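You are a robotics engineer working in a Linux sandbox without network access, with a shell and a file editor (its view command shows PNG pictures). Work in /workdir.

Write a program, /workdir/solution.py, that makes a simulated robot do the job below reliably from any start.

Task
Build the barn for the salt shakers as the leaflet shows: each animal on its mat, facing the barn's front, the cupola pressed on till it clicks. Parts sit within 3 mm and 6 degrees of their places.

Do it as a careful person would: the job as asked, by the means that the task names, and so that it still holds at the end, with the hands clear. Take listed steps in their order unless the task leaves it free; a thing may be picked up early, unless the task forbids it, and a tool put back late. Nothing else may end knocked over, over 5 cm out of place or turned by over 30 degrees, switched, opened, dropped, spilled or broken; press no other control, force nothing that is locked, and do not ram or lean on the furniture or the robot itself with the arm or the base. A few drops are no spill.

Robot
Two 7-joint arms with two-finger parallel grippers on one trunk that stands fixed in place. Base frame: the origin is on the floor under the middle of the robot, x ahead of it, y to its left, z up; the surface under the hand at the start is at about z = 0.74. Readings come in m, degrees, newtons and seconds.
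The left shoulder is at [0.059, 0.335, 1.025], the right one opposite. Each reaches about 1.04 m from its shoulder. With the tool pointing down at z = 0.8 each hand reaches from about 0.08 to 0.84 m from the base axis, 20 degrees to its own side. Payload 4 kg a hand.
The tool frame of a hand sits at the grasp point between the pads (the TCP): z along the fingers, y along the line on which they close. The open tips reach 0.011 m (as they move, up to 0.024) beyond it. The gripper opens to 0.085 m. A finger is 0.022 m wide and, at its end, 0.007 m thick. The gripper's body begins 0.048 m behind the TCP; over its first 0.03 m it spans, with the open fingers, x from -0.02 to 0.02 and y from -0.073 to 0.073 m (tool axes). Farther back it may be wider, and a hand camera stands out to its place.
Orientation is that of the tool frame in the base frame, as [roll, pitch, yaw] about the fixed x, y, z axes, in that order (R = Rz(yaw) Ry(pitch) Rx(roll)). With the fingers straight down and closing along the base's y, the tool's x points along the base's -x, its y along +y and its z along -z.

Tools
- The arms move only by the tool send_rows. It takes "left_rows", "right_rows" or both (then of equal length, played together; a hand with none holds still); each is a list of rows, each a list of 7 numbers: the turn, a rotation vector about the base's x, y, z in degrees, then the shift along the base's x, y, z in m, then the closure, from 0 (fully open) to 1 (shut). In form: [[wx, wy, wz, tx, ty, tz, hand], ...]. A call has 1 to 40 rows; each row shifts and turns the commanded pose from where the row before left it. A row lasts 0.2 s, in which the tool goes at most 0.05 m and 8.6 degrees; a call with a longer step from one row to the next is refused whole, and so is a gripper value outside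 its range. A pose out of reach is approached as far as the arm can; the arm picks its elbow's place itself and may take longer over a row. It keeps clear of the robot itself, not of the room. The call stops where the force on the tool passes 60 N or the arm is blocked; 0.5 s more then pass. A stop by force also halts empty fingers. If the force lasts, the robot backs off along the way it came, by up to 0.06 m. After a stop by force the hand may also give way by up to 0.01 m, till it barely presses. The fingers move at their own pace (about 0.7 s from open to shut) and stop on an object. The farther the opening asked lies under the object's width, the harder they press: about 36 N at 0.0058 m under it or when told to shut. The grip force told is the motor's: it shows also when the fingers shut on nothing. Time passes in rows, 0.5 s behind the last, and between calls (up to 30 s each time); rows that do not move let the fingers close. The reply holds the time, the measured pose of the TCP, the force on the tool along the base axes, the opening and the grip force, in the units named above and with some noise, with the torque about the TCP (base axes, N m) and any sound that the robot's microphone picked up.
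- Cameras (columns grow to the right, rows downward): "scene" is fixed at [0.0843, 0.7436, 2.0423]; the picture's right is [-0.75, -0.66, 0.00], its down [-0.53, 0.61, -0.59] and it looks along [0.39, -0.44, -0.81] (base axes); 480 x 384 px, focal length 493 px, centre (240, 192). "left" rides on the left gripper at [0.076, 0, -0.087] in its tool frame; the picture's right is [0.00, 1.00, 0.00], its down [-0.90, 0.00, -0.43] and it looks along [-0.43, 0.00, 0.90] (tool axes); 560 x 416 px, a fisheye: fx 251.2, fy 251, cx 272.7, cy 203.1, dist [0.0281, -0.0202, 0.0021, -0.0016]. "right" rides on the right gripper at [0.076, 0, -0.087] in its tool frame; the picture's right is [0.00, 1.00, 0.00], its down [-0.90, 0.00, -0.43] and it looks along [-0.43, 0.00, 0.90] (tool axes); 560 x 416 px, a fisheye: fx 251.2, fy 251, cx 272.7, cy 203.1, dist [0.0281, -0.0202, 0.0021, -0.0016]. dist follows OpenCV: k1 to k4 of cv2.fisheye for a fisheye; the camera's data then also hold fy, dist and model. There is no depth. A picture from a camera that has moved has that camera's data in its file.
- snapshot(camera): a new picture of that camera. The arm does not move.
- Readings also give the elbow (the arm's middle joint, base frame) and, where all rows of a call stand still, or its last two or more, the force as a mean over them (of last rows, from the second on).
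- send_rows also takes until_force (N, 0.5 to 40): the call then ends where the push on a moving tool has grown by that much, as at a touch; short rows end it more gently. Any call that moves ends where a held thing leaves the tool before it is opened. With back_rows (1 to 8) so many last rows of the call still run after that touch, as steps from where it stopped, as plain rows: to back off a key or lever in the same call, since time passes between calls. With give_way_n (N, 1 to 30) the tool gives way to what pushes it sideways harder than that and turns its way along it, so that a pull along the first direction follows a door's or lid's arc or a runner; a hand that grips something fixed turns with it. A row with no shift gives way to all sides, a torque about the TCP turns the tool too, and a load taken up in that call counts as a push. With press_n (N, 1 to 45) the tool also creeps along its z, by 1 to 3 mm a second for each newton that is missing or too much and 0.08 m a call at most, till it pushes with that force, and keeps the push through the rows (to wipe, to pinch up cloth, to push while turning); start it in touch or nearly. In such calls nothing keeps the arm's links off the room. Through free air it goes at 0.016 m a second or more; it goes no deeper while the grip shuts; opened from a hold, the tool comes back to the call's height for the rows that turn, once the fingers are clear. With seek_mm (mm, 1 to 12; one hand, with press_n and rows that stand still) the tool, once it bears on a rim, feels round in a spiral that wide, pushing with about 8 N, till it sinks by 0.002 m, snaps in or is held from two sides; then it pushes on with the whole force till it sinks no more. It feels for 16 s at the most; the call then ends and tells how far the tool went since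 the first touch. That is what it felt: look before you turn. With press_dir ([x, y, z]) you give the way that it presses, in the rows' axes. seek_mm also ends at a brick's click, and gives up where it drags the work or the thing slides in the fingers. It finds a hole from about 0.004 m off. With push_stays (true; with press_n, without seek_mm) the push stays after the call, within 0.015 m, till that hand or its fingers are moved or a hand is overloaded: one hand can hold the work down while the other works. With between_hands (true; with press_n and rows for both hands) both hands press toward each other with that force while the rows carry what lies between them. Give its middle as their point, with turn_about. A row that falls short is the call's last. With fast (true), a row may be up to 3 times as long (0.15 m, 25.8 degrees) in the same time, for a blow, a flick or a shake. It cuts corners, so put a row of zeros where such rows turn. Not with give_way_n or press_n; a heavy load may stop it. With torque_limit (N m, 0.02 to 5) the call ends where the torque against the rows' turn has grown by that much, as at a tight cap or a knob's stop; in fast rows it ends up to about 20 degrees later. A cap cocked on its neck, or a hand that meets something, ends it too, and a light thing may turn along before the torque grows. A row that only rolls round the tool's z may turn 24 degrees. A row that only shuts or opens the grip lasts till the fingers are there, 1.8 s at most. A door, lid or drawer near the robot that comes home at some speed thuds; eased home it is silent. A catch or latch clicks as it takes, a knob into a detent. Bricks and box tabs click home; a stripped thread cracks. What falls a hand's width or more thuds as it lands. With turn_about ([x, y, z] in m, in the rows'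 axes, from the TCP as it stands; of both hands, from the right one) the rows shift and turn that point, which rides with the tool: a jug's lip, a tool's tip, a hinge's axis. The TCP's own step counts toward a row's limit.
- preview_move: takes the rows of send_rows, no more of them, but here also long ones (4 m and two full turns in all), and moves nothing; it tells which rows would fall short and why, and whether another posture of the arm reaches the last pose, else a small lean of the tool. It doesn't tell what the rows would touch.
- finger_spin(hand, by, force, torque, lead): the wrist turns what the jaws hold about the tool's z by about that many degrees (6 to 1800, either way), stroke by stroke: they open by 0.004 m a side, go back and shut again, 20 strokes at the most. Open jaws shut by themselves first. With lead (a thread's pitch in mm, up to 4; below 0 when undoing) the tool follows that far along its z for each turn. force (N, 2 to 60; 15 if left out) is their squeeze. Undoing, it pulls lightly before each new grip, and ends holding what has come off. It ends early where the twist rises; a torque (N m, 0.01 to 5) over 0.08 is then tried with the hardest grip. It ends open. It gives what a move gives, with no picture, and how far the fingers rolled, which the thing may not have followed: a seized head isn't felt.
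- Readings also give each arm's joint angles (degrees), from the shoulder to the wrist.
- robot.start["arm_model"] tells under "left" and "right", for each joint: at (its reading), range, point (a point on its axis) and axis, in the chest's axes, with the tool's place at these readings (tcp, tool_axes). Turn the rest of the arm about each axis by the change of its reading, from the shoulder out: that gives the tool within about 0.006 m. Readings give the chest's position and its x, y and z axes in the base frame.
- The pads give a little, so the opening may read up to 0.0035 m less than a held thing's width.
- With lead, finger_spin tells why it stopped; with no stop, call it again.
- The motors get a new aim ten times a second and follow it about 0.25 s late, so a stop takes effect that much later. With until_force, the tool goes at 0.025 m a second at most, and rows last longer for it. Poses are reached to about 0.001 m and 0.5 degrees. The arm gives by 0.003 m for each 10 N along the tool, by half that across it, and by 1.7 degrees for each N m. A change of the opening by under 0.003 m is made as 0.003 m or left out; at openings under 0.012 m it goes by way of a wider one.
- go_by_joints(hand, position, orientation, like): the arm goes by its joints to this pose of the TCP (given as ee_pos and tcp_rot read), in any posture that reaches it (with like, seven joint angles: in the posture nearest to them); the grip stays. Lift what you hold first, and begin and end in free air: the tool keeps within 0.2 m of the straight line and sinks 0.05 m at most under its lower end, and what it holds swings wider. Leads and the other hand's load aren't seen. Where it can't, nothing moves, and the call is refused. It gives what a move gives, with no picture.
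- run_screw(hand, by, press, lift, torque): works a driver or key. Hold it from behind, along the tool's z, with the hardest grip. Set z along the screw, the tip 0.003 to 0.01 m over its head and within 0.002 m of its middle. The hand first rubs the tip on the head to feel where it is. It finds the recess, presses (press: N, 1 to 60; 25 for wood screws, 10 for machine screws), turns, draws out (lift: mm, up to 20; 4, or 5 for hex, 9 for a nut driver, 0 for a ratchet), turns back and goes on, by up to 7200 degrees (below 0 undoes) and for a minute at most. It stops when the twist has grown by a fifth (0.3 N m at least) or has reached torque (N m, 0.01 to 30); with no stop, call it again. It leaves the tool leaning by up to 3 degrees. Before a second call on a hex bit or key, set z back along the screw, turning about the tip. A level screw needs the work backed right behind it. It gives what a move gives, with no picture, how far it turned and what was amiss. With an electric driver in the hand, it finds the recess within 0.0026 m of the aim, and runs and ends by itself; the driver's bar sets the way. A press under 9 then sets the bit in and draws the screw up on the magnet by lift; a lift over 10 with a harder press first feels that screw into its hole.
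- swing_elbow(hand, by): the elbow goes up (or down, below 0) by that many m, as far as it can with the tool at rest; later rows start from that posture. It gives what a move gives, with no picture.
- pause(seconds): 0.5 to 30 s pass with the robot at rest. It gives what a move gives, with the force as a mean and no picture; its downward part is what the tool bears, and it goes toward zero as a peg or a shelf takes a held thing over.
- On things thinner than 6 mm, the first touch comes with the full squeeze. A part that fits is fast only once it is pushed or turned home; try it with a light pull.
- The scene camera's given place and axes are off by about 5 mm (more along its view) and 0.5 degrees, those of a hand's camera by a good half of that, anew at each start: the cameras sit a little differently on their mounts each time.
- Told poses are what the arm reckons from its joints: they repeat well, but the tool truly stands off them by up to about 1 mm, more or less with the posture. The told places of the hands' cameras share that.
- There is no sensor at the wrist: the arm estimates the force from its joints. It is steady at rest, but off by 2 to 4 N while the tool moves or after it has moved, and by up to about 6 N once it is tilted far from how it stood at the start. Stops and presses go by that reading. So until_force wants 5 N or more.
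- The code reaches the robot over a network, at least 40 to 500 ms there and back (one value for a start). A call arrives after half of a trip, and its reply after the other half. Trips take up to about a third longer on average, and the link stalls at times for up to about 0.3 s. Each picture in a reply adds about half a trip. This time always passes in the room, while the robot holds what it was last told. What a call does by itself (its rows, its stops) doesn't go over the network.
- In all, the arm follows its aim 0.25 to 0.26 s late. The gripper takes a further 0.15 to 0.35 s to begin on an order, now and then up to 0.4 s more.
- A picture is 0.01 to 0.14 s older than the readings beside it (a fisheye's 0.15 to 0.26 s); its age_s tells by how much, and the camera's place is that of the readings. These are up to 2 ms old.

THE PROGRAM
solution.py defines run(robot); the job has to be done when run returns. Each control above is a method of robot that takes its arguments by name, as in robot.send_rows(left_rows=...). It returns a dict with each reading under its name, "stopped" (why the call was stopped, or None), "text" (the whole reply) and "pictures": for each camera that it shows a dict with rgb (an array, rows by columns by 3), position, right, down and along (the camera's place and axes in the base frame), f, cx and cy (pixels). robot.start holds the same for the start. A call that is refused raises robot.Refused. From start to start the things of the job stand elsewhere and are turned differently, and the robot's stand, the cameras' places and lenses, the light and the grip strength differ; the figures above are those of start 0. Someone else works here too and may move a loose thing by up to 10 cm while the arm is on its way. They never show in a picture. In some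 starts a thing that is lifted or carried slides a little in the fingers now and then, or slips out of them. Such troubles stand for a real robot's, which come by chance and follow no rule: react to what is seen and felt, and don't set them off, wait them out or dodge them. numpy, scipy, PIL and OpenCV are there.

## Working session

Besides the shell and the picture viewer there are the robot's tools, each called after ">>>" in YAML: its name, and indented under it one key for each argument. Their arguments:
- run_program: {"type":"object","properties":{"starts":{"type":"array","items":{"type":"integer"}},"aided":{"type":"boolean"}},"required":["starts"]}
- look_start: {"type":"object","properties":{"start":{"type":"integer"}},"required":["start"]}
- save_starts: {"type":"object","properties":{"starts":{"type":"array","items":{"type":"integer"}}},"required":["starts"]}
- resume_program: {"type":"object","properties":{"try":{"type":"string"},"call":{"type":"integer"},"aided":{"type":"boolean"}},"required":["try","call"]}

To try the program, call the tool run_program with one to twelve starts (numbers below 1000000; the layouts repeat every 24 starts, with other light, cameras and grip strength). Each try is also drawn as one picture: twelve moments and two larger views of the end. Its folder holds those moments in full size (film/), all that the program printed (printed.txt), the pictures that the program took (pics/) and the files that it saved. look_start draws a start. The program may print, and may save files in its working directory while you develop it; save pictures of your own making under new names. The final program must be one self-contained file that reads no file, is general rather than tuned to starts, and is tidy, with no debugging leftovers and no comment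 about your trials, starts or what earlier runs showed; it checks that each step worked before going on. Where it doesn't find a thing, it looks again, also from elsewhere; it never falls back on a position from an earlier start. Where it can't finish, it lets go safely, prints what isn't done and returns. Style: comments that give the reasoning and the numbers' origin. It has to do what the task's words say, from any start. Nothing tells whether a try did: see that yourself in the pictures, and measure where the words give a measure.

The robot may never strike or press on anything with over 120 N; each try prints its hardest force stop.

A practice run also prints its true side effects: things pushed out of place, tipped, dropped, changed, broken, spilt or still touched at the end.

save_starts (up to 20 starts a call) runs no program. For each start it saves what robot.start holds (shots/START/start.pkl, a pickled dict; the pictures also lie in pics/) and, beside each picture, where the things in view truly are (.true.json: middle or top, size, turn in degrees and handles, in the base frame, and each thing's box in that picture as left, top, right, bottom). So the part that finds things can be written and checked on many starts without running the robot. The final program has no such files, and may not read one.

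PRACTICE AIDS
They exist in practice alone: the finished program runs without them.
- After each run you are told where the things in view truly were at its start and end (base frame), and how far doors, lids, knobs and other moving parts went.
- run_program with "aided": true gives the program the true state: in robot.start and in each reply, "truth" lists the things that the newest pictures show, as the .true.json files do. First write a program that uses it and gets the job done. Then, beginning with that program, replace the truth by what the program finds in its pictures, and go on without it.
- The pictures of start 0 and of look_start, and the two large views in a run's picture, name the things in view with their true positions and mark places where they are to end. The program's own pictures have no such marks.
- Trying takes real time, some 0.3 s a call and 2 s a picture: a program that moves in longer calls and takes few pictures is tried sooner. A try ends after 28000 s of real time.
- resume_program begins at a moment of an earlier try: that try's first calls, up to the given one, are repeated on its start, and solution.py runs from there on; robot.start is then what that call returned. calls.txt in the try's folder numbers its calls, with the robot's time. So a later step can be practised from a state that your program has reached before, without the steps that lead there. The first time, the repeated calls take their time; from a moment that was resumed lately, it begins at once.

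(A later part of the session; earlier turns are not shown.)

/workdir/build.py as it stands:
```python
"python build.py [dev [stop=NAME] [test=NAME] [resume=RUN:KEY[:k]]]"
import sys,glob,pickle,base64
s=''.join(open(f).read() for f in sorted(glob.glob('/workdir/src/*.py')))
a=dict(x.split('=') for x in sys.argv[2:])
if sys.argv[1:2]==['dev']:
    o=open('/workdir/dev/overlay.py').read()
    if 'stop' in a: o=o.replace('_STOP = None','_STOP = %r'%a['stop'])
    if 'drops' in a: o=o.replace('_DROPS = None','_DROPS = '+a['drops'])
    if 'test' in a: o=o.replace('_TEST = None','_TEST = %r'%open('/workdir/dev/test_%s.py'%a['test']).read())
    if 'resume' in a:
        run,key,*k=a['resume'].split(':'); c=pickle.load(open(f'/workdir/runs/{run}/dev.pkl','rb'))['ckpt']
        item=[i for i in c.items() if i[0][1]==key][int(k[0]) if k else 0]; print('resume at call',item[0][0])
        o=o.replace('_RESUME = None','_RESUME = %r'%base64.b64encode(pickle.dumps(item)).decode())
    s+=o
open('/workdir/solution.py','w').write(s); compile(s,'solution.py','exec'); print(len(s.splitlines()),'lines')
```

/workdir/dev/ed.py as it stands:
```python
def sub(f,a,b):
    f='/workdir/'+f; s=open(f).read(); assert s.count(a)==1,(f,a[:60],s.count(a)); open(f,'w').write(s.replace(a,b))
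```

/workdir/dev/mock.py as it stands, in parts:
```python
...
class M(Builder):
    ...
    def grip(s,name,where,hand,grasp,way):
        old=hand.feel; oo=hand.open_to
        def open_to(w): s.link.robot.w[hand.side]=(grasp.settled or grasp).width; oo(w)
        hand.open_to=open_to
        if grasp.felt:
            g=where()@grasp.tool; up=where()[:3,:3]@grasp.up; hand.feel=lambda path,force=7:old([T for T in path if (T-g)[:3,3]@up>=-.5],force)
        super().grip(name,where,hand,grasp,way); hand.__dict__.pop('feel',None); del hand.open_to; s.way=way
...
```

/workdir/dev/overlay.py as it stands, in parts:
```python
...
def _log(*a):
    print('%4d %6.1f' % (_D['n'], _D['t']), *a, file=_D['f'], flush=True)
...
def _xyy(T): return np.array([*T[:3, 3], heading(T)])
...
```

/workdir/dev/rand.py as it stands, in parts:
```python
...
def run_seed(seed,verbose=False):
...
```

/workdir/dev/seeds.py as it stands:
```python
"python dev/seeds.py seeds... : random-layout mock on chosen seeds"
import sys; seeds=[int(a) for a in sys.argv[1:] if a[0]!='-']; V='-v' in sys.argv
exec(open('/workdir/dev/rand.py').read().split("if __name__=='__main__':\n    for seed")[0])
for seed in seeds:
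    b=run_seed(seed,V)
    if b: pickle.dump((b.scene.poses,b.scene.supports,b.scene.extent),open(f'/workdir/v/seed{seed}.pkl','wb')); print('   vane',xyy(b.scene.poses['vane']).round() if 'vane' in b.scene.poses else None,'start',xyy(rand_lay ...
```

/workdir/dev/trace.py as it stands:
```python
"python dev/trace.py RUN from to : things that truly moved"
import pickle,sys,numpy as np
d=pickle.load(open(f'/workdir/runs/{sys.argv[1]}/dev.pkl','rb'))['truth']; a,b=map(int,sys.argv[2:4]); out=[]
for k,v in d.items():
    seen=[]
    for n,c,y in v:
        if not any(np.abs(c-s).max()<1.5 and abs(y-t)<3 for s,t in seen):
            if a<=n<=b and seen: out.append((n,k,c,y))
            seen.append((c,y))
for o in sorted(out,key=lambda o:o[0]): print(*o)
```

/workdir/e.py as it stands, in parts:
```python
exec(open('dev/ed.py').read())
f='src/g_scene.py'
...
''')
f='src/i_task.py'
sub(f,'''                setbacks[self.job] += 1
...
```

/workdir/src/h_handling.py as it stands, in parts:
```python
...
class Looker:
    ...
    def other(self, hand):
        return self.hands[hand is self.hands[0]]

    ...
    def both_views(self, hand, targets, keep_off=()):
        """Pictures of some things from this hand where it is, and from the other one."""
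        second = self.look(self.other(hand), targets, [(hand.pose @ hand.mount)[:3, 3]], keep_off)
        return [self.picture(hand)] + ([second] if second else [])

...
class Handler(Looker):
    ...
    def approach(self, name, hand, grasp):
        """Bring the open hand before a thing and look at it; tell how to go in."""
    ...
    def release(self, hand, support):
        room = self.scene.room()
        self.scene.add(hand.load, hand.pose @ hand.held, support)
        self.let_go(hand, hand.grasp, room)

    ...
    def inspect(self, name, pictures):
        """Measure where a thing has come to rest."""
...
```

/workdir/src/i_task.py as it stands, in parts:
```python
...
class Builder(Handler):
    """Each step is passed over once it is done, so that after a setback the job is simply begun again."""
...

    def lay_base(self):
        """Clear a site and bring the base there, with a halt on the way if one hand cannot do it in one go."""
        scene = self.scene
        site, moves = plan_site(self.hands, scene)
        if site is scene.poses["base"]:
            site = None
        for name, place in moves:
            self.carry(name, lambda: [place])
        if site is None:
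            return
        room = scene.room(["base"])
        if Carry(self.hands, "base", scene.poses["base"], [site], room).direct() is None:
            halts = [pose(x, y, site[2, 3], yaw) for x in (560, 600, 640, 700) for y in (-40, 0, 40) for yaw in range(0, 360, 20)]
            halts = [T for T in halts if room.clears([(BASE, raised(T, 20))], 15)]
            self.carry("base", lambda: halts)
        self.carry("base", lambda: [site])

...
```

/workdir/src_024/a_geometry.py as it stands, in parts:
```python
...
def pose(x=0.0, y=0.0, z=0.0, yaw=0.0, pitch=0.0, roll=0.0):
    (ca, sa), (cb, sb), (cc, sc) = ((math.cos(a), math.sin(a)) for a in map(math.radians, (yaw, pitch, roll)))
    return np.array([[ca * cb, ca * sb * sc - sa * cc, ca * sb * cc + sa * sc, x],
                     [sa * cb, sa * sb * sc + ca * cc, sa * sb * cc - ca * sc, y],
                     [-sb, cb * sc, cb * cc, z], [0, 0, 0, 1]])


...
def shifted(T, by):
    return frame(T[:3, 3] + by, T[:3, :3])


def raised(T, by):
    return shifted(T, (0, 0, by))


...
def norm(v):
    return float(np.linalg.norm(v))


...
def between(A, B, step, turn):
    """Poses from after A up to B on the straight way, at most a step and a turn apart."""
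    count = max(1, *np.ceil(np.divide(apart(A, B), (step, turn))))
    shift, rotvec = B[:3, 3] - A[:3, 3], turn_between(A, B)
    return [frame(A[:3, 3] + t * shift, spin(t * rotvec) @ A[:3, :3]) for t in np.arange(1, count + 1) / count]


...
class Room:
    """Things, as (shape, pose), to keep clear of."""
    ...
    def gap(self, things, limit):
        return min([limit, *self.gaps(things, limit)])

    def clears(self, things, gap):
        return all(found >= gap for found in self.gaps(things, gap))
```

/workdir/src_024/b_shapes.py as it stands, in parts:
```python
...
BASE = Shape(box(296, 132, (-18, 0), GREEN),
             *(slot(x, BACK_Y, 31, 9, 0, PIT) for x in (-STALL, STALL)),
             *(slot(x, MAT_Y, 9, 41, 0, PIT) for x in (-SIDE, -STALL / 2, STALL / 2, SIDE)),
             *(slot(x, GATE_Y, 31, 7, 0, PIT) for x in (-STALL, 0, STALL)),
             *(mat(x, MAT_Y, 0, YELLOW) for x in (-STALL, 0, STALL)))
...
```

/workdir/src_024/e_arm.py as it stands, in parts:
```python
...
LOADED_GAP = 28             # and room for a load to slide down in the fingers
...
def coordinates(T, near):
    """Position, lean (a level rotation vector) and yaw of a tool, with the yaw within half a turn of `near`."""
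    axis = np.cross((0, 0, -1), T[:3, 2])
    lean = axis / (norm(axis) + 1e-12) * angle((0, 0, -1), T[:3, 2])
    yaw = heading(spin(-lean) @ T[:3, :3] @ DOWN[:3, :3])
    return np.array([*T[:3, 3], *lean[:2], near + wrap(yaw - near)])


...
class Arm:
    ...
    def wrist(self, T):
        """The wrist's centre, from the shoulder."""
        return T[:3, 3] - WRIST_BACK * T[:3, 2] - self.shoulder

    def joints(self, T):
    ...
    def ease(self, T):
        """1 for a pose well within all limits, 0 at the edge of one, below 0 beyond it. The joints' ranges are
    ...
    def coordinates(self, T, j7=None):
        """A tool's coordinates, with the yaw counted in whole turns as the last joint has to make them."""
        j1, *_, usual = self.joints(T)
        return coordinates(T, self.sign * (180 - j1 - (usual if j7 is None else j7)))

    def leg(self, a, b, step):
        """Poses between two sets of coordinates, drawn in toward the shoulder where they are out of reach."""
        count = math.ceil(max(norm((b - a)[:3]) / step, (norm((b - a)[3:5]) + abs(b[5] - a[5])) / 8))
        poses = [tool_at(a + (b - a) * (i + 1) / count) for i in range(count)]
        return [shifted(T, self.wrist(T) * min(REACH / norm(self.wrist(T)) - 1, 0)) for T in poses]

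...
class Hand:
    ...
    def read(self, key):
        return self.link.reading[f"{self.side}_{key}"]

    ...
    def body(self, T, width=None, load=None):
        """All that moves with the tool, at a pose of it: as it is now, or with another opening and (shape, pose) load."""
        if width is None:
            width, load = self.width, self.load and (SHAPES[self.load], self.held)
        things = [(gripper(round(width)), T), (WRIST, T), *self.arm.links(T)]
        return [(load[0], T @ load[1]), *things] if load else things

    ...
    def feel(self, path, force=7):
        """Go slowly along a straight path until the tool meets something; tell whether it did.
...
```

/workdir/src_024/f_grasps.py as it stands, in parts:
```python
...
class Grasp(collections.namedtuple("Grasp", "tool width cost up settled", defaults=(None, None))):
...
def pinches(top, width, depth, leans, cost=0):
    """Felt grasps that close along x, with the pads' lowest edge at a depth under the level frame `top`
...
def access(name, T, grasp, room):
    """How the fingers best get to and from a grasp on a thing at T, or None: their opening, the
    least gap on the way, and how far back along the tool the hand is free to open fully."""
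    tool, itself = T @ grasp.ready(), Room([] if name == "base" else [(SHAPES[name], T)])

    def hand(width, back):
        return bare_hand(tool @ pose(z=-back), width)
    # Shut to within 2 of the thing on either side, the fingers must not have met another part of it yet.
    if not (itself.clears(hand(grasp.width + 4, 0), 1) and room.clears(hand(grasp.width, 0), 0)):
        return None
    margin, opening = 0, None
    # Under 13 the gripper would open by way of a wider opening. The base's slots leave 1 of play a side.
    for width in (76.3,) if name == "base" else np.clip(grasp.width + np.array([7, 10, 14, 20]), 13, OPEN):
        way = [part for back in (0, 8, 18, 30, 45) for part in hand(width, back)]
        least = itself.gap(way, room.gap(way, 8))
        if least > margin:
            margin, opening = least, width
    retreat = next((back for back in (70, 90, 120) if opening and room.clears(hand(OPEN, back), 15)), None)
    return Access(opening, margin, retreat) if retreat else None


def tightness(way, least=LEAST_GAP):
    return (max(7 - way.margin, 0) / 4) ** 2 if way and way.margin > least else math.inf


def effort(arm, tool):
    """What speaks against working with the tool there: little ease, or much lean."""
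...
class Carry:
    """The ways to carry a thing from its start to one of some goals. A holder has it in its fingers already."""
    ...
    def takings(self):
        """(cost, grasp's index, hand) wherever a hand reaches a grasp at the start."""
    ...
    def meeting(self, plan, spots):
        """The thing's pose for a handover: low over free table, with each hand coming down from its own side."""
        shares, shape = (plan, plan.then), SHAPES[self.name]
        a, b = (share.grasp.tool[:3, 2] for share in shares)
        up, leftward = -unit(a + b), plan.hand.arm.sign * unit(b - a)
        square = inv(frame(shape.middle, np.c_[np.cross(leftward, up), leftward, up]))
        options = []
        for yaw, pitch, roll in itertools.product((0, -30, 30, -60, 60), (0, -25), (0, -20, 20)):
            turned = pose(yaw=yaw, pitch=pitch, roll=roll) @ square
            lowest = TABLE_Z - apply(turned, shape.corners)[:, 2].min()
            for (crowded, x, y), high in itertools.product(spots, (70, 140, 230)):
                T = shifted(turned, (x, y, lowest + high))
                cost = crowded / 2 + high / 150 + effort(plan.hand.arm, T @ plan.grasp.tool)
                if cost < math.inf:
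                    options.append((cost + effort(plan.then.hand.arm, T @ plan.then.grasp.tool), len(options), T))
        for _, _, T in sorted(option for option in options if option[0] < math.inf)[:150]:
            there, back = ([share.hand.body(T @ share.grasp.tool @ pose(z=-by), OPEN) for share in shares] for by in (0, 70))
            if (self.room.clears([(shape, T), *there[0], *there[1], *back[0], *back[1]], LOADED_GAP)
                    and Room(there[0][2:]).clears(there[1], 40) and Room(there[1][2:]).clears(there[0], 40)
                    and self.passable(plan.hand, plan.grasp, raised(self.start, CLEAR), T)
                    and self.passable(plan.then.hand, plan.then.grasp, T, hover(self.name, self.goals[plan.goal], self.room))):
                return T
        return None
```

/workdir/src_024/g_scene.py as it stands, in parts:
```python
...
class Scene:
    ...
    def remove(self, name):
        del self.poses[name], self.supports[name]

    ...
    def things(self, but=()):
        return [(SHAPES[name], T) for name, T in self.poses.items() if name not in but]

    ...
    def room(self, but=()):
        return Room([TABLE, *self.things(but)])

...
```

```bash
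cd /workdir; cat > t.py <<'E'
exec(open('/workdir/dev/rand.py').read().split("if __name__=='__main__':\n    for seed")[0])
old=Looker.travel
def travel(self,hand,goal,opening=None):
    try: old(self,hand,goal,opening)
    except Setback:
        o=self.other(hand); arm=hand.arm; body=functools.partial(hand.body,width=opening)
        print('giver',o.arm.coordinates(o.aim),'taker from',arm.coordinates(hand.aim),'to',arm.coordinates(goal),'ease',arm.ease(goal),'open',opening, np.array(arm.joints(goal)))
        R1=Room(o.body(o.aim)); R2=self.scene.room()
        b=arm.coordinates(goal)
        for up in range(0,260,25):
            T=arm.leg(b,b+(0,0,up+.1,0,0,0),15)[-1]; print(up,'%.0f %.0f'%(R1.gap(body(T),60),R2.gap(body(T),60)),'j6 %.0f wrist %.0f'%(arm.joints(T)[5],norm(arm.wrist(T))))
        a=arm.coordinates(hand.aim)
        for level in (1000,1050,1110,1160):
            L=arm.leg(np.r_[a[:2],max(a[2],level),a[3:]],np.r_[b[:2],level,b[3:]],36)
            print(level,[(round(min(R1.gap(body(T),60),R2.gap(body(T),60))),round(arm.joints(T)[5]),round(norm(arm.wrist(T)))) for T in L[::2]])
        raise
Looker.travel=travel
run_seed(51)
E
python t.py
```

```text
51 3 FAIL vane: there is no clear way for the right hand base [550.  20. 760. -90.] moves 21 shoves 0 cpu 27s []
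```

```bash
cd /workdir; sed -i 's/^old=Looker.travel/old=Looker.travel; import builtins; print=functools.partial(builtins.print,file=sys.stderr)/' t.py; python t.py
```

```text
giver [704.45 175.72 847.72 -25.     0.    75.  ] taker from [ 370. -490. 1110.   -0.    0. -150.] to [ 704.51   86.08  866.5    65.      0.   -180.  ] ease 1 open 25.4 [ 12.17  70.14   0.    52.47 -74.06  67.13  26.66]
0 38 41 j6 67 wrist 661
25 28 43 j6 68 wrist 660
50 23 43 j6 68 wrist 661
75 5 43 j6 69 wrist 662
100 4 43 j6 70 wrist 664
125 13 43 j6 71 wrist 668
150 21 43 j6 72 wrist 672
175 30 60 j6 73 wrist 677
200 40 60 j6 75 wrist 683
225 51 60 j6 76 wrist 689
250 60 60 j6 78 wrist 697
1000 [(60, 86, 529), (60, 86, 535), (60, 84, 541), (60, 82, 549), (60, 79, 559), (60, 76, 571), (41, 74, 588), (25, 72, 609), (48, 72, 636), (17, 71, 669)]
1050 [(60, 87, 531), (60, 87, 541), (60, 87, 550), (60, 85, 560), (60, 83, 572), (60, 80, 585), (60, 78, 602), (44, 76, 623), (50, 74, 648), (34, 74, 679)]
1110 [(60, 87, 534), (60, 89, 547), (60, 89, 561), (60, 88, 574), (60, 87, 588), (60, 85, 604), (60, 83, 621), (60, 80, 642), (60, 79, 666), (58, 77, 695)]
1160 [(60, 96, 572), (60, 98, 584), (60, 98, 596), (60, 97, 608), (60, 95, 620), (60, 92, 633), (60, 89, 648), (60, 86, 665), (60, 83, 686), (60, 81, 712)]
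Setback with the vane: there is no clear way for the right hand.
51 3 FAIL vane: there is no clear way for the right hand base [550.  20. 760. -90.] moves 21 shoves 0 cpu 27s []
```

```bash
cd /workdir; python - <<'E'
exec(open('dev/ed.py').read())
sub('src/f_grasps.py',"""(76.3,) if name == "base" else""","""(grasp.width + 2.1,) if name == "base" else""")
sub('src/f_grasps.py',"""            if (self.room.clears([(shape, T), *there[0], *there[1], *back[0], *back[1]], LOADED_GAP)
                    and Room(there[0][2:]).clears(there[1], 40) and Room(there[1][2:]).clears(there[0], 40)
""","""            # Drawn back, each hand has to get straight up past the other one.
            ups = [[(part, raised(U, up)) for part, U in body[:2] for up in (40, 80, 120, 160)] for body in back]
            if (self.room.clears([(shape, T), *there[0], *there[1], *back[0], *back[1]], LOADED_GAP)
                    and all(Room(there[i][2:]).clears(there[1 - i], 40) and Room(there[i]).clears(ups[1 - i], 5) for i in (0, 1))
""")
sub('src/i_task.py','''    def lay_base(self):
        """Clear a site and bring the base there, with a halt on the way if one hand cannot do it in one go."""
        scene = self.scene
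''','''    def draw_in(self):
        """Draw the base nearer, lengthwise. The 18.8 between an end slot and its end are too little
        to lift it by, but they lie 55 farther out than any other hold."""
        scene = self.scene
        T, room, beside = scene.poses["base"], scene.room(["base"]), Room(scene.things(["base"]))
        options = [(grasp.cost + effort(hand.arm, T @ grasp.tool) - far / 100, hand, grasp, end * far * T[:3, 0])
                   for end in (1, -1) for grasp in pinches(pose(end * 138.6), 18.8, 6.3, range(-36, 37, 12))
                   for hand in self.hands for far in (30, 60, 90)]
        for _, hand, grasp, shift in sorted((option for option in options if option[0] < math.inf), key=lambda option: option[0]):
            way = [shifted(T, shift * share) for share in (0, 0.5, 1)]
            if all(beside.clears([(BASE, U)], 5) and tightness(access("base", U, grasp, room)) < math.inf for U in way):
                self.grip("base", lambda: scene.poses["base"], hand, grasp, self.approach("base", hand, grasp))
                scene.remove("base")
                hand.feel(between(hand.aim, shifted(hand.aim, shift), 4, 2), force=20)
                self.release(hand, None)
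                return self.inspect("base", self.both_views(hand, [(BASE, scene.poses["base"])]))

    def lay_base(self):
        """Clear a site and bring the base there, with a halt on the way if one hand cannot do it in one go."""
        scene = self.scene
        if not any(Carry(self.hands, "base", scene.poses["base"], [], scene.room(["base"])).takings()):
            self.draw_in()
''')
E
cat > dev/test_draw.py <<'E'
_lb=Builder.lay_base
def _lay(self):
    if not getattr(self,'drawn',0):
        self.drawn=1; _log('before',_xyy(self.scene.poses['base'])); self.draw_in(); _log('after',_xyy(self.scene.poses['base'])); print('drawn to',_xyy(self.scene.poses['base']))
    _lb(self)
Builder.lay_base=_lay
E
export REC=10; (python dev/seeds.py -v 51 > v/s1.txt 2>&1 &) ; python dev/seeds.py -v 119 > v/s2.txt 2>&1; sleep 12; grep -h "RECOVER\|FAIL\| OK \|^base\|Error\|RELAY" v/s1.txt v/s2.txt | cut -c1-190 | uniq -c
```

```text
      1 base           l tip[ 0. -5. -4.] w74 lean 18/18 ease 0.2/1.0 margin 8.0/8.0 cost 1.6 to [550.  20. 760. -90.]
      1    RELAY tip[-1.  0.  8.] at [ 588. -243.  898.] leans 45/45 ease 1.0/1.0 margin 6.7
      1 51 3 OK base [550.  20. 760. -90.] moves 22 shoves 0 cpu 28s [(3.9, 'vane*')]
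      1 base           r tip[83. -2. -5.] w74 lean  6/ 6 ease 0.7/1.0 margin 8.0/8.0 cost 2.0 to [ 550.  -70.  760. -100.]
      1    RELAY tip[1. 0. 8.] at [ 516. -387.  905.] leans 51/51 ease 1.0/1.0 margin 3.1
      1 119 23 OK base [ 550.  -70.  760. -100.] moves 24 shoves 0 cpu 31s [(3.9, 'vane*')]
```

```bash
cd /workdir; (nohup python dev/mock.py 0 1 2 3 4 5 6 7 8 9 10 11 12 13 14 15 16 17 18 19 20 21 22 23 > v/m1.txt 2>&1 &); python build.py dev "stop=back wall" test=draw
```

```text
2734 lines
```

>>> run_program:
  starts: [23,13,1,4]
  aided: true

```text
start 23: the program ran to its end; ended at 427 s after 167 calls; force stops 0; side effects: none; picture: runs/025_start23/film.png
truly, at the start (base frame, m): barn base middle [0.839, -0.134, 0.75], turned 180.0 degrees; back wall middle [0.71, 0.213, 0.796], turned -96.0 degrees; end wall middle [0.617, 0.278, 0.8], turned -96.0 degrees; end wall middle [0.605, 0.169, 0.8], turned -96.0 degrees; stall divider middle [0.567, 0.283, 0.776], turned -96.0 degrees; stall divider middle [0.555, 0.174, 0.776], turned -96.0 degrees; stall gate middle [0.522, 0.332, 0.765], turned -96.0 degrees; stall gate middle [0.511, 0.234, 0.765], turned -96.0 degrees; stall gate middle [0.501, 0.137, 0.765], turned -96.0 degrees; barn gable middle [0.66, 0.218, 0.805], turned -96.0 degrees; loft rail middle [0.462, 0.239, 0.762], turned -96.0 degrees; loft floor middle [0.601, -0.443, 0.76], turned -84.0 degrees; barn roof middle [0.892, -0.408, 0.819], turned 122.0 degrees; weather vane middle [0.61, -0.109, 0.745], turned 99.0 degrees; farm cow shaker middle [0.48, -0.065, 0.77], turned -171.0 degrees; farm pig shaker middle [0.568, -0.026, 0.759], turned 59.0 degrees
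truly, at the end (base frame, m): barn base middle [0.59, -0.098, 0.75], turned -90.0 degrees; back wall middle [0.71, 0.213, 0.796], turned -96.0 degrees; end wall middle [0.617, 0.278, 0.8], turned -96.0 degrees; end wall middle [0.605, 0.169, 0.8], turned -96.0 degrees; stall divider middle [0.567, 0.283, 0.776], turned -96.0 degrees; stall divider middle [0.555, 0.174, 0.776], turned -96.0 degrees; stall gate middle [0.522, 0.332, 0.765], turned -96.0 degrees; stall gate middle [0.511, 0.234, 0.765], turned -96.0 degrees; stall gate middle [0.501, 0.137, 0.765], turned -96.0 degrees; barn gable middle [0.66, 0.218, 0.805], turned -96.0 degrees; loft rail middle [0.462, 0.239, 0.762], turned -96.0 degrees; loft floor middle [0.601, -0.443, 0.76], turned -84.0 degrees; barn roof middle [0.892, -0.408, 0.819], turned 122.0 degrees; weather vane middle [0.737, -0.503, 0.745], turned 90.0 degrees; farm cow shaker middle [0.48, -0.065, 0.77], turned -171.0 degrees; farm pig shaker middle [0.73, -0.4, 0.759], turned 1.0 degrees
drawn to [ 811.2 -134.2  760.   179.7]
Setback with the base: the vane has slipped out of the fingers.
Setback with the base: the vane has slipped out of the fingers.
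calls 167 t 426 cpu 84

start 13: the program ran to its end; ended at 274 s after 98 calls; force stops 0; side effects: none; picture: runs/025_start13/film.png
truly, at the start (base frame, m): barn base middle [0.69, 0.061, 0.75], turned -176.0 degrees; back wall middle [0.662, 0.433, 0.796], turned -91.0 degrees; end wall middle [0.562, 0.489, 0.8], turned -91.0 degrees; end wall middle [0.561, 0.379, 0.8], turned -91.0 degrees; stall divider middle [0.512, 0.489, 0.776], turned -91.0 degrees; stall divider middle [0.511, 0.379, 0.776], turned -91.0 degrees; stall gate middle [0.463, 0.533, 0.765], turned -91.0 degrees; stall gate middle [0.462, 0.435, 0.765], turned -91.0 degrees; stall gate middle [0.461, 0.337, 0.765], turned -91.0 degrees; barn gable middle [0.612, 0.433, 0.805], turned -91.0 degrees; loft rail middle [0.412, 0.435, 0.762], turned -91.0 degrees; loft floor middle [0.527, -0.357, 0.76], turned 90.0 degrees; barn roof middle [0.792, -0.31, 0.819], turned 164.0 degrees; weather vane middle [0.469, 0.113, 0.745], turned 26.0 degrees; farm cow shaker middle [0.423, 0.043, 0.77], turned -88.0 degrees; farm pig shaker middle [0.504, 0.188, 0.759], turned -69.0 degrees
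truly, at the end (base frame, m): barn base middle [0.569, 0.005, 0.75], turned -101.0 degrees; back wall middle [0.662, 0.433, 0.796], turned -91.0 degrees; end wall middle [0.562, 0.489, 0.8], turned -91.0 degrees; end wall middle [0.561, 0.379, 0.8], turned -91.0 degrees; stall divider middle [0.512, 0.489, 0.776], turned -91.0 degrees; stall divider middle [0.511, 0.379, 0.776], turned -91.0 degrees; stall gate middle [0.463, 0.533, 0.765], turned -91.0 degrees; stall gate middle [0.462, 0.435, 0.765], turned -91.0 degrees; stall gate middle [0.461, 0.337, 0.765], turned -91.0 degrees; barn gable middle [0.612, 0.433, 0.805], turned -91.0 degrees; loft rail middle [0.412, 0.435, 0.762], turned -91.0 degrees; loft floor middle [0.527, -0.357, 0.76], turned 90.0 degrees; barn roof middle [0.792, -0.31, 0.819], turned 164.0 degrees; weather vane middle [0.469, 0.113, 0.745], turned 26.0 degrees; farm cow shaker middle [0.423, 0.043, 0.77], turned -88.0 degrees; farm pig shaker middle [0.418, 0.197, 0.759], turned -10.0 degrees
drawn to [ 661.7   59.4  760.  -175.6]
calls 98 t 273 cpu 71

start 1: the program ran to its end; ended at 521 s after 183 calls; force stops 0; side effects: none; picture: runs/025_start1/film.png
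truly, at the start (base frame, m): barn base middle [0.812, 0.0, 0.75], turned -22.0 degrees; back wall middle [0.76, 0.336, 0.796], turned -84.0 degrees; end wall middle [0.655, 0.38, 0.8], turned -84.0 degrees; end wall middle [0.667, 0.27, 0.8], turned -84.0 degrees; stall divider middle [0.605, 0.374, 0.776], turned -84.0 degrees; stall divider middle [0.617, 0.265, 0.776], turned -84.0 degrees; stall gate middle [0.551, 0.411, 0.765], turned -84.0 degrees; stall gate middle [0.562, 0.314, 0.765], turned -84.0 degrees; stall gate middle [0.573, 0.216, 0.765], turned -84.0 degrees; barn gable middle [0.711, 0.33, 0.805], turned -84.0 degrees; loft rail middle [0.512, 0.308, 0.762], turned -84.0 degrees; loft floor middle [0.642, -0.285, 0.76], turned -92.0 degrees; barn roof middle [0.866, -0.293, 0.819], turned 73.0 degrees; weather vane middle [0.441, 0.187, 0.745], turned 92.0 degrees; farm cow shaker middle [0.603, 0.065, 0.77], turned 90.0 degrees; farm pig shaker middle [0.505, 0.047, 0.759], turned -114.0 degrees
truly, at the end (base frame, m): barn base middle [0.509, -0.025, 0.75], turned -100.0 degrees; back wall middle [0.76, 0.336, 0.796], turned -84.0 degrees; end wall middle [0.655, 0.38, 0.8], turned -84.0 degrees; end wall middle [0.667, 0.27, 0.8], turned -84.0 degrees; stall divider middle [0.605, 0.374, 0.776], turned -84.0 degrees; stall divider middle [0.617, 0.265, 0.776], turned -84.0 degrees; stall gate middle [0.551, 0.411, 0.765], turned -84.0 degrees; stall gate middle [0.562, 0.314, 0.765], turned -84.0 degrees; stall gate middle [0.573, 0.216, 0.765], turned -84.0 degrees; barn gable middle [0.711, 0.33, 0.805], turned -84.0 degrees; loft rail middle [0.512, 0.308, 0.762], turned -84.0 degrees; loft floor middle [0.642, -0.285, 0.76],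 turned -92.0 degrees; barn roof middle [0.866, -0.293, 0.819], turned 73.0 degrees; weather vane middle [0.441, 0.187, 0.745], turned 92.0 degrees; farm cow shaker middle [0.505, -0.384, 0.77], turned 61.0 degrees; farm pig shaker middle [0.629, -0.073, 0.759], turned -100.0 degrees
Setback with the base: the base let the fingers close to 0 mm, not to 19.
Setback with the base: the cow is not where it was.
Setback with the base: the base has slipped out of the fingers.
calls 183 t 521 cpu 228

start 4: the program ran to its end; ended at 490 s after 178 calls; force stops 0; side effects: none; picture: runs/025_start4/film.png
truly, at the start (base frame, m): barn base middle [0.872, -0.087, 0.75], turned 127.0 degrees; back wall middle [0.714, 0.297, 0.796], turned -78.0 degrees; end wall middle [0.604, 0.329, 0.8], turned -78.0 degrees; end wall middle [0.628, 0.222, 0.8], turned -78.0 degrees; stall divider middle [0.555, 0.319, 0.776], turned -78.0 degrees; stall divider middle [0.579, 0.211, 0.776], turned -78.0 degrees; stall gate middle [0.497, 0.35, 0.765], turned -78.0 degrees; stall gate middle [0.518, 0.254, 0.765], turned -78.0 degrees; stall gate middle [0.539, 0.159, 0.765], turned -78.0 degrees; barn gable middle [0.665, 0.286, 0.805], turned -78.0 degrees; loft rail middle [0.469, 0.244, 0.762], turned -78.0 degrees; loft floor middle [0.631, -0.381, 0.76], turned -97.0 degrees; barn roof middle [0.82, -0.408, 0.819], turned -77.0 degrees; weather vane middle [0.616, -0.151, 0.745], turned -103.0 degrees; farm cow shaker middle [0.591, 0.041, 0.77], turned -113.0 degrees; farm pig shaker middle [0.47, -0.052, 0.759], turned 43.0 degrees
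truly, at the end (base frame, m): barn base middle [0.589, -0.055, 0.75], turned -80.0 degrees; back wall middle [0.714, 0.297, 0.796], turned -78.0 degrees; end wall middle [0.604, 0.329, 0.8], turned -78.0 degrees; end wall middle [0.628, 0.222, 0.8], turned -78.0 degrees; stall divider middle [0.555, 0.319, 0.776], turned -78.0 degrees; stall divider middle [0.579, 0.211, 0.776], turned -78.0 degrees; stall gate middle [0.497, 0.35, 0.765], turned -78.0 degrees; stall gate middle [0.518, 0.254, 0.765], turned -78.0 degrees; stall gate middle [0.539, 0.159, 0.765], turned -78.0 degrees; barn gable middle [0.665, 0.286, 0.805], turned -78.0 degrees; loft rail middle [0.469, 0.244, 0.762], turned -78.0 degrees; loft floor middle [0.631, -0.381, 0.76], turned -97.0 degrees; barn roof middle [0.82, -0.408, 0.819], turned -77.0 degrees; farm cow shaker middle [0.458, -0.167, 0.77], turned 10.0 degrees; farm pig shaker middle [0.47, -0.052, 0.759], turned 43.0 degrees; farm hen shaker middle [0.445, -0.256, 0.771], turned -90.0 degrees
drawn to [818.6 -17.9 760.  127. ]
Setback with the base: the fingers did not get down beside the base.
Setback with the base: the base let the fingers close to 0 mm, not to 74.
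calls 178 t 489 cpu 84
```

```bash
cd /workdir; python build.py; for r in 1 4; do echo == $r; grep -v "   \. " runs/025_start$r/log.txt | grep -v "shows\|search \(rack\|loft\|roof\|leaf\|owl\|hen\|pig\|cup\|rab\|cow\|vane\)" | grep "base\|!!\|before\|after" | cut -c1-150 | head -24; done; echo; grep -v "   \. " runs/025_start23/log.txt | grep "vane" | cut -c1-150 | head -20; cut -c1-130 v/m1.txt
```

```text
2611 lines
== 1
  20   45.6 search base (800,) p0.92 (array([810.7,  -0.3, 760. , -21.7]), array([0., 0., 1.])) cpu 2
  20   45.6 before [810.7  -0.3 760.  -21.7]
  24   87.1 refit base True p0.92 moved [0.8 0.3 0.  0.1] at [811.6  -0.3 760.  -21.6]
  24   87.1 GRIP base left tip [-138.6    0.    -6.3] w 18.8 lean 0 open 21 margin 8.0
  28   93.8 refit base True p0.89 moved [0.4 0.3 0.  0.1] at [812.1  -0.2 760.  -21.5]
  34  104.1 !! grip the base let the fingers close to 0 mm, not to 19
  34  104.1 !!!!! RECOVER base the base let the fingers close to 0 mm, not to 19
  45  132.1 search base ([],) p0.92 (array([811.4,  -0.3, 760. , -21.5]), array([0., 0., 1.])) cpu 1
  45  132.1 ===== lay_base
  49  173.6 !! take the cow is not where it was
  49  173.6 !! lay_base the cow is not where it was
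  49  173.6 !!!!! RECOVER base the cow is not where it was
  59  199.1 ===== lay_base
 116  369.5 plan base ('2.4', 'right', None)  cpu 0
 120  382.2 refit base True p0.92 moved [-0.   0.6  0.  -0.2] at [811.6   0.3 760.  -21.7]
 120  382.2 GRIP base right tip [-83.2   6.1  -3.1] w 74.2 lean 24 open 76 margin 8.0
 123  387.7 refit base True p0.92 moved [0.1 0.1 0.  0. ] at [811.8   0.3 760.  -21.7]
 129  397.5 !! take the base has slipped out of the fingers
 129  397.5 !! lay_base the base has slipped out of the fingers
 129  397.5 !!!!! RECOVER base the base has slipped out of the fingers
 141  428.1 search base ([],) p0.93 (array([809.4,   0.9, 760. , -21.9]), array([0., 0., 1.])) cpu 1
 141  428.1 ===== lay_base
 159  464.6 plan base ('2.4', 'right', None)  cpu 0
 162  474.5 refit base True p0.93 moved [-0.3  0.6  0.   0. ] at [809.3   1.5 760.  -21.9]
== 4
  20   48.8 search base (800,) p0.91 (array([871.9, -87.5, 760. , 127. ]), array([0., 0., 1.])) cpu 2
  20   48.8 before [871.9 -87.5 760.  127. ]
  22   84.9 refit base True p0.92 moved [-0.3 -0.4  0.  -0. ] at [872.4 -87.6 760.  127. ]
  22   84.9 GRIP base right tip [138.6  -6.1  -3.1] w 18.8 lean 24 open 21 margin 8.0
  25   91.1 refit base True p0.87 moved [ 0.1  0.4  0.  -0.1] at [872.  -87.7 760.  126.8]
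  36  119.1 refit base True p0.89 moved [ 0.2 -0.1  0.   0. ] at [818.6 -17.9 760.  127. ]
  36  119.1 after [818.6 -17.9 760.  127. ]
  36  119.1 ===== lay_base
  96  279.2 plan base ('2.5', 'right', None)  cpu 0
 100  294.7 refit base True p0.91 moved [0.1 0.  0.  0. ] at [818.6 -17.8 760.  127. ]
 100  294.7 GRIP base right tip [83.2 -6.1 -3.1] w 74.2 lean 24 open 76 margin 8.0
 103  300.8 refit base True p0.89 moved [-0.1  0.3  0.   0. ] at [818.3 -18.1 760.  127. ]
 113  327.2 measure base views [113, 112] p0.87 shift [ 0.3 -1.2  0.3 -0.7  0.  -0. ] rel 
 120  341.8 refit base True p0.91 moved [-0.5  0.2  0.   0.1] at [600.4 -40.8 760.  100.2]
 120  341.8 plan base ('0.0', 'left', None)  cpu 0
 124  355.1 refit base True p0.73 moved [-0.   0.3  0.   0. ] at [600.1 -40.9 760.  100.2]
 124  355.1 GRIP base left tip [ 0.   0.  -6.3] w 74.2 lean 0 open 76 margin 8.0
 127  361.1 refit base True p0.68 moved [ 0.  0.  0. -0.] at [600.1 -40.9 760.  100.2]
 131  368.6 !! grip the fingers did not get down beside the base
 131  368.6 !! take the fingers did not get down beside the base
 131  368.6 !! lay_base the fingers did not get down beside the base
 131  368.6 !!!!! RECOVER base the fingers did not get down beside the base
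 133  375.6 ===== lay_base
 133  375.6 plan base ('0.0', 'left', None)  cpu 0

  20   46.0 search vane (800,) p0.82 (array([ 603.5, -110.9,  746.2,   99.4]), array([ 0. ,  1. , -0.2])) cpu 7
  39  120.8 refit vane True p0.90 moved [-0.1 -0.1 -0.8  0. ] at [ 602.7 -111.1  746.2   99.1]
  73  196.6 plan vane ('0.2', 'right', None)  cpu 0
  76  205.7 refit vane True p0.88 moved [-0.3 -0.  -0.  -0.1] at [ 602.7 -111.3  746.2   99.6]
  76  205.7 GRIP vane right tip [ 0.  -4.8 -2.4] w 12.0 lean 8 open 32 margin 8.0
  79  211.1 refit vane True p0.73 moved [ 0.2 -0.  -0.1 -0. ] at [ 602.5 -111.2  746.2   99.6]
  86  223.4 !! lay_base the vane has slipped out of the fingers
  86  223.4 !!!!! RECOVER base the vane has slipped out of the fingers
  96  247.2 search vane ([],) p0.84 (array([ 557.7, -147.7,  746.2, -132.9]), array([ 0. , -1. , -0.2])) cpu 2
  96  247.2 plan vane ('0.2', 'right', None)  cpu 0
  99  261.6 refit vane True p0.89 moved [-0.1 -0.   0.1 -0. ] at [ 557.8 -147.7  746.2 -132.6]
  99  261.6 GRIP vane right tip [ 0.   5.6 -6.7] w 12.0 lean 8 open 32 margin 8.0
 102  266.9 refit vane True p0.77 moved [ 0.4 -0.   0.1  0. ] at [ 557.6 -148.   746.2 -132.7]
 109  279.4 !! lay_base the vane has slipped out of the fingers
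 109  279.4 !!!!! RECOVER base the vane has slipped out of the fingers
 120  306.9 search vane ([],) p0.85 (array([ 660.1, -263.9,  746.2, -147. ]), array([ 0. ,  1. , -0.2])) cpu 2
 120  306.9 plan vane ('0.7', 'right', None)  cpu 0
 123  322.2 refit vane True p0.53 moved [-0.2 -0.  -0.2 -0.1] at [ 660.4 -264.   746.2 -146.5]
 123  322.2 GRIP vane right tip [ 0.  -4.8 -2.4] w 12.0 lean 8 open 32 margin 8.0
 126  327.5 refit vane True p0.66 moved [ 0.3 -0.  -0.2 -0. ] at [ 660.3 -264.3  746.2 -146.3]
0 OK base [590.  35. 760. -80.] moves 22 oneview 0 sim 1065s calls 325 pics 149 cpu 27s [(4.6, 'vane*')]
1 OK base [ 570.  -10.  760. -120.] moves 23 oneview 0 sim 1101s calls 335 pics 153 cpu 92s [(2.4, 'base'), (3.1, 'vane*')]
2 OK base [590. -55. 760. -90.] moves 22 oneview 0 sim 1051s calls 322 pics 148 cpu 24s [(3.3, 'vane*')]
3 OK base [ 590.   35.  760. -100.] moves 22 oneview 0 sim 1085s calls 328 pics 149 cpu 25s [(3.7, 'vane*')]
4 OK base [590. -55. 760. -80.] moves 24 oneview 0 sim 1152s calls 356 pics 160 cpu 28s [(3.6, 'vane*'), (5.6, 'base')]
5 OK base [ 470.  -10.  760. -100.] moves 24 oneview 0 sim 1195s calls 349 pics 158 cpu 69s [(2.2, 'vane*'), (2.9, 'base')]
6 OK base [610. -40. 760. -90.] moves 21 oneview 0 sim 992s calls 303 pics 144 cpu 68s [(4.0, 'vane*')]
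7 OK base [570.  35. 760. -90.] moves 21 oneview 0 sim 1056s calls 310 pics 143 cpu 24s [(3.2, 'vane*')]
8 OK base [560.  73. 760. -92.] moves 19 oneview 0 sim 949s calls 283 pics 132 cpu 22s [(4.0, 'vane*')]
9 OK base [530.   5. 760. -90.] moves 23 oneview 0 sim 1116s calls 335 pics 153 cpu 29s [(3.1, 'vane*')]
10 OK base [610. -85. 760. -90.] moves 21 oneview 0 sim 1025s calls 308 pics 143 cpu 25s [(2.2, 'gable'), (3.5, 'back wall'), (3.6
11 OK base [550. -25. 760. -90.] moves 22 oneview 0 sim 1034s calls 318 pics 148 cpu 28s [(3.8, 'vane*')]
12 OK base [570.  80. 760. -90.] moves 23 oneview 0 sim 1121s calls 338 pics 154 cpu 52s [(2.7, 'vane'), (3.9, 'vane*')]
13 OK base [ 570.    5.  760. -100.] moves 22 oneview 0 sim 1087s calls 326 pics 148 cpu 26s [(3.7, 'vane*')]
14 OK base [610. -25. 760. -90.] moves 22 oneview 0 sim 1061s calls 321 pics 149 cpu 29s [(4.7, 'vane*')]
15 OK base [560. -45. 760. -84.] moves 19 oneview 0 sim 891s calls 273 pics 132 cpu 27s [(3.4, 'vane*')]
16 OK base [ 490.   50.  760. -100.] moves 20 oneview 0 sim 1003s calls 299 pics 138 cpu 28s [(2.4, 'vane*')]
17 OK base [610. -70. 760. -90.] moves 21 oneview 0 sim 988s calls 302 pics 143 cpu 26s [(3.6, 'vane*')]
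18 OK base [ 610. -100.  760.  -80.] moves 21 oneview 0 sim 1003s calls 305 pics 143 cpu 24s [(3.9, 'vane*')]
19 OK base [610. -25. 760. -90.] moves 23 oneview 0 sim 1086s calls 334 pics 155 cpu 25s [(2.3, 'back wall'), (3.8, 'vane*')]
20 OK base [ 470.  -25.  760. -110.] moves 24 oneview 0 sim 1155s calls 345 pics 158 cpu 29s [(2.9, 'vane*')]
21 OK base [550. -25. 760. -90.] moves 20 oneview 0 sim 963s calls 293 pics 138 cpu 23s [(3.1, 'vane*')]
22 OK base [573. -79. 760. -97.] moves 19 oneview 0 sim 889s calls 273 pics 132 cpu 23s [(2.9, 'vane*')]
23 OK base [ 590. -100.  760.  -90.] moves 23 oneview 0 sim 1084s calls 334 pics 154 cpu 27s [(2.5, 'base'), (4.1, 'vane*')]
```

```bash
cd /workdir; awk '$1>=26 && $1<=34' runs/025_start1/log.txt | cut -c1-230 | grep -v "refit\|GRIP"; echo;  awk '$1>=120 && $1<=129' runs/025_start1/log.txt | cut -c1-230| grep -v "refit\|GRIP\|!!"; echo; awk '$1>=124' runs/025_start4/log.txt | grep -v "   \. " | cut -c1-150 | tail -22; python dev/trace.py 025_start4 115 180 2>&1 | grep -i "base" | head
```

```text
  26   90.2    . l 4  [683.7  50.6 856.2] F [-1.3  1.2  0.3] w21.3 q [ 28  62  13  38 -12  80 -88] 
  27   93.8    . l 15 {'until_force': 7} [683.4  50.8 785.7] F [0.3 1.7 2.3] w21.3 q [ 28  66  13  43 -12  72 -88] 
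  29   95.5    . l 4  [683.5  50.8 786.1] F [0.2 1.7 2.3] w21.3 q [ 28  66  13  43 -12  72 -88] 
  30   97.3    . l 8 {'until_force': 7} [683.8  50.6 781.3] F [0.  0.8 3.2] w21.3 q [ 28  66  13  43 -12  71 -88] stopped in row 6 (left hand): the force on the tool changed by as much as was asked; the commanded pose now lies on 
  31   98.0    . l 1  [683.9  50.6 781.6] F [-0.1  0.9  3.1] w21.3 q [ 28  66  13  43 -12  72 -88] 
  32   99.5    . l 1  [684.8  50.2 784.1] F [-0.3  0.   3.9] w0.0 q [ 28  66  13  43 -12  72 -88] 
  33  101.4    . l 1  [683.9  50.5 781.7] F [-2.5  0.7 -0.3] w20.8 q [ 28  66  13  43 -12  71 -87] 
  34  104.1    . l 7  [683.4  50.3 856.5] F [ 0.9 -0.4  0.8] w20.8 q [ 28  62  13  38 -12  80 -88] 
  34  104.1 !! grip the base let the fingers close to 0 mm, not to 19
  34  104.1 !!!!! RECOVER base the base let the fingers close to 0 mm, not to 19

 121  384.0    . r 4  [722.6   4.2 843.1] F [-0.7 -1.5 -0.4] w76.5 q [  20   59    3   52  -25   56 -119] 
 122  387.7    . r 16 {'until_force': 7} [733.2  31.1 778.5] F [-0.5 -0.1 -0.9] w76.5 q [  22   67    3   48  -26   51 -119] 
 124  389.5    . r 4  [733.4  31.  778.7] F [-0.9 -0.2 -1.3] w76.5 q [  22   66    3   48  -26   51 -119] 
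 125  391.7    . r 8 {'until_force': 7} [734.1  30.7 770.4] F [-1.5 -0.9  0.3] w76.5 q [  22   67    3   48  -26   51 -119] stopped in row 8 (right hand): the force on the tool changed by as much as was asked; the commanded pose n
 126  392.5    . r 1  [734.   31.1 771.3] F [-1.5 -0.2  0.6] w76.5 q [  22   67    3   48  -26   51 -119] 
 127  394.4    . r 1  [734.1  30.9 771.6] F [ 0.5 -1.9  0.4] w74.0 q [  22   67    3   48  -26   50 -119] 
 128  395.9    . r 5 {'until_force': 20} [734.2  31.2 786.8] F [-0.1  0.6 -0.2] w52.5 q [  22   66    3   48  -26   52 -119] stopped in row 5 (right hand): the held thing left the tool; the commanded pose is now the measured one
 129  397.5    . r pause  [734.  31. 787.] F [ 0.6  0.4 -0.7] w0.0 q [  22   66    3   48  -26   52 -119] 

 133  375.6 ===== lay_base
 133  375.6 plan base ('0.0', 'left', None)  cpu 0
 135  382.7 refit base True p0.91 moved [-0.   0.1  0.   0.1] at [600.  -41.  760.  100.3]
 135  382.7 GRIP base left tip [ 0.   0.  -6.3] w 74.2 lean 0 open 76 margin 8.0
 138  388.6 refit base True p0.89 moved [-0.  -0.5  0.  -0. ] at [600.5 -40.9 760.  100.3]
 144  400.8 !! grip the base let the fingers close to 0 mm, not to 74
 144  400.8 !! take the base let the fingers close to 0 mm, not to 74
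 144  400.8 !! lay_base the base let the fingers close to 0 mm, not to 74
 144  400.8 !!!!! RECOVER base the base let the fingers close to 0 mm, not to 74
 155  431.0 shows pig True p0.70
 155  431.0 shows owl True p0.86
 155  431.0 search base ([],) p0.91 (array([602.9, -58.1, 760. ,  99.9]), array([0., 0., 1.])) cpu 1
 155  431.0 shows pig True p0.70
 155  431.0 shows owl True p0.86
 155  431.0 ===== lay_base
 155  431.0 plan base ('0.5', 'left', None)  cpu 0
 157  440.0 refit base True p0.77 moved [-0.3  0.   0.  -0. ] at [603.  -58.4 760.   99.9]
 157  440.0 GRIP base left tip [ 0.   0.  -6.3] w 74.2 lean 0 open 76 margin 8.0
 161  447.5 refit base True p0.68 moved [0.3 0.2 0.  0.1] at [602.7 -58.2 760.  100. ]
 172  475.2 measure base views [172, 171] p0.91 shift [ 0.   0.1 -0.3 -0.1 -0.2  0.2] rel 
 174  484.0 lower True above -0.3
 178  488.9 refit base True p0.92 moved [ 0.5 -0.1  0.  -0.1] at [589.6 -55.9 760.  -80.3]
115 barn base [601. -40. 776.] 100.0
116 barn base [601. -40. 750.] 100.0
142 barn base [603. -57. 750.] 100.0
166 barn base [603. -58. 766.] 100.0
167 barn base [591. -56. 866.] -80.0
168 barn base [589. -55. 866.] -80.0
169 barn base [589. -55. 776.] -80.0
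174 barn base [589. -55. 750.] -80.0
```

```bash
cd /workdir; awk '($1>=80 && $1<=86) || ($1>=103 && $1<=109)|| ($1>=127 && $1<=134)' runs/025_start23/log.txt | grep -v "!!" | sed 's/ q \[[^]]*\]//' | cut -c1-170; grep -c "GRIP vane" runs/02[0235]*/log.txt | awk -F: '{s+=$2} END{print s}';  grep -h "RECOVER.*slipped" runs/02[02]*/log.txt runs/019*/log.txt | sed 's/.* the \(.*\) has.*/\1/' | sort | uniq -c
```

```text
  80  212.8    . r 4  [ 595.3 -112.3  773.4] F [-2.1  1.4  1.2] w32.0 
  81  215.1    . r 8 {'until_force': 7} [ 594.7 -111.9  764.9] F [-1.7  0.8  2.1] w32.0 stopped in row 8 (right hand): the force on the tool changed by as much as was ask
  82  215.9    . r 1  [ 594.8 -112.2  765.8] F [-1.6  0.6  1. ] w32.0 
  83  217.1    . r 1  [ 594.8 -112.2  765.8] F [-1.5  0.6  1. ] w12.4 
  84  218.7    . r 5 {'until_force': 20} [ 594.4 -111.9  781.4] F [-2.4  0.  -0.4] w12.4 
  85  221.8    . r 24  [ 626.5 -210.6  882.2] F [-1.   0.2 -0.3] w0.0 heard: thud | stopped in row 13 (right hand): the held thing left the tool; the commanded pose is no
  86  223.4    . r pause  [ 626.5 -210.8  882. ] F [-0.7  0.  -0.1] w0.0 
 103  268.5    . r 4  [ 555.4 -144.1  773.7] F [-1.1 -0.7  0.7] w32.0 
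 104  270.9    . r 8 {'until_force': 7} [ 555.  -144.   764.6] F [-0.1  0.1  1.2] w32.0 stopped in row 8 (right hand): the force on the tool changed by as much as was ask
 105  271.7    . r 1  [ 555.5 -143.8  765.5] F [0.  0.2 0. ] w32.0 
 106  273.1    . r 1  [ 555.5 -143.8  765.6] F [0.  0.2 0.1] w12.4 
 107  274.8    . r 5 {'until_force': 20} [ 555.7 -143.6  782. ] F [-1.7  0.6 -0.3] w12.4 
 108  277.8    . r 30  [ 605.3 -244.7  856.1] F [-1.6  1.3  0.6] w0.0 heard: thud | stopped in row 13 (right hand): the held thing left the tool; the commanded pose is no
 109  279.4    . r pause  [ 605.8 -244.6  856.1] F [-0.8  1.   0.5] w0.0 
 127  329.2    . r 4  [ 663.4 -269.8  773.3] F [-2.1 -2.1  0.7] w32.0 
 128  331.8    . r 8 {'until_force': 7} [ 663.9 -269.3  764.6] F [-1.8 -0.7  1.5] w32.0 stopped in row 8 (right hand): the force on the tool changed by as much as was ask
 129  332.6    . r 1  [ 663.8 -269.3  765.7] F [-1.4 -0.3  0.1] w32.0 
 130  334.0    . r 1  [ 663.8 -269.3  765.7] F [-1.3 -0.3  0.3] w12.4 
 131  335.6    . r 5 {'until_force': 20} [ 664.4 -269.4  782.1] F [-0.9  1.3 -0.5] w12.4 
 132  342.2    . r 30  [ 723.5 -505.1  881.9] F [-0.6 -0.2  0.2] w12.4 
 133  346.9    . r 20 {'until_force': 7} [ 723.2 -505.4  792.5] F [-1.  -0.5  0. ] w12.4 
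 134  353.4    . l 29  [ 703.4 -293.2  864.2] F [-2.8  0.7  2. ] w85.1 
70
      1 base
      1 gable
      2 hen
      1 left gate
      1 middle gate
      1 owl
      1 rail
      4 vane
```

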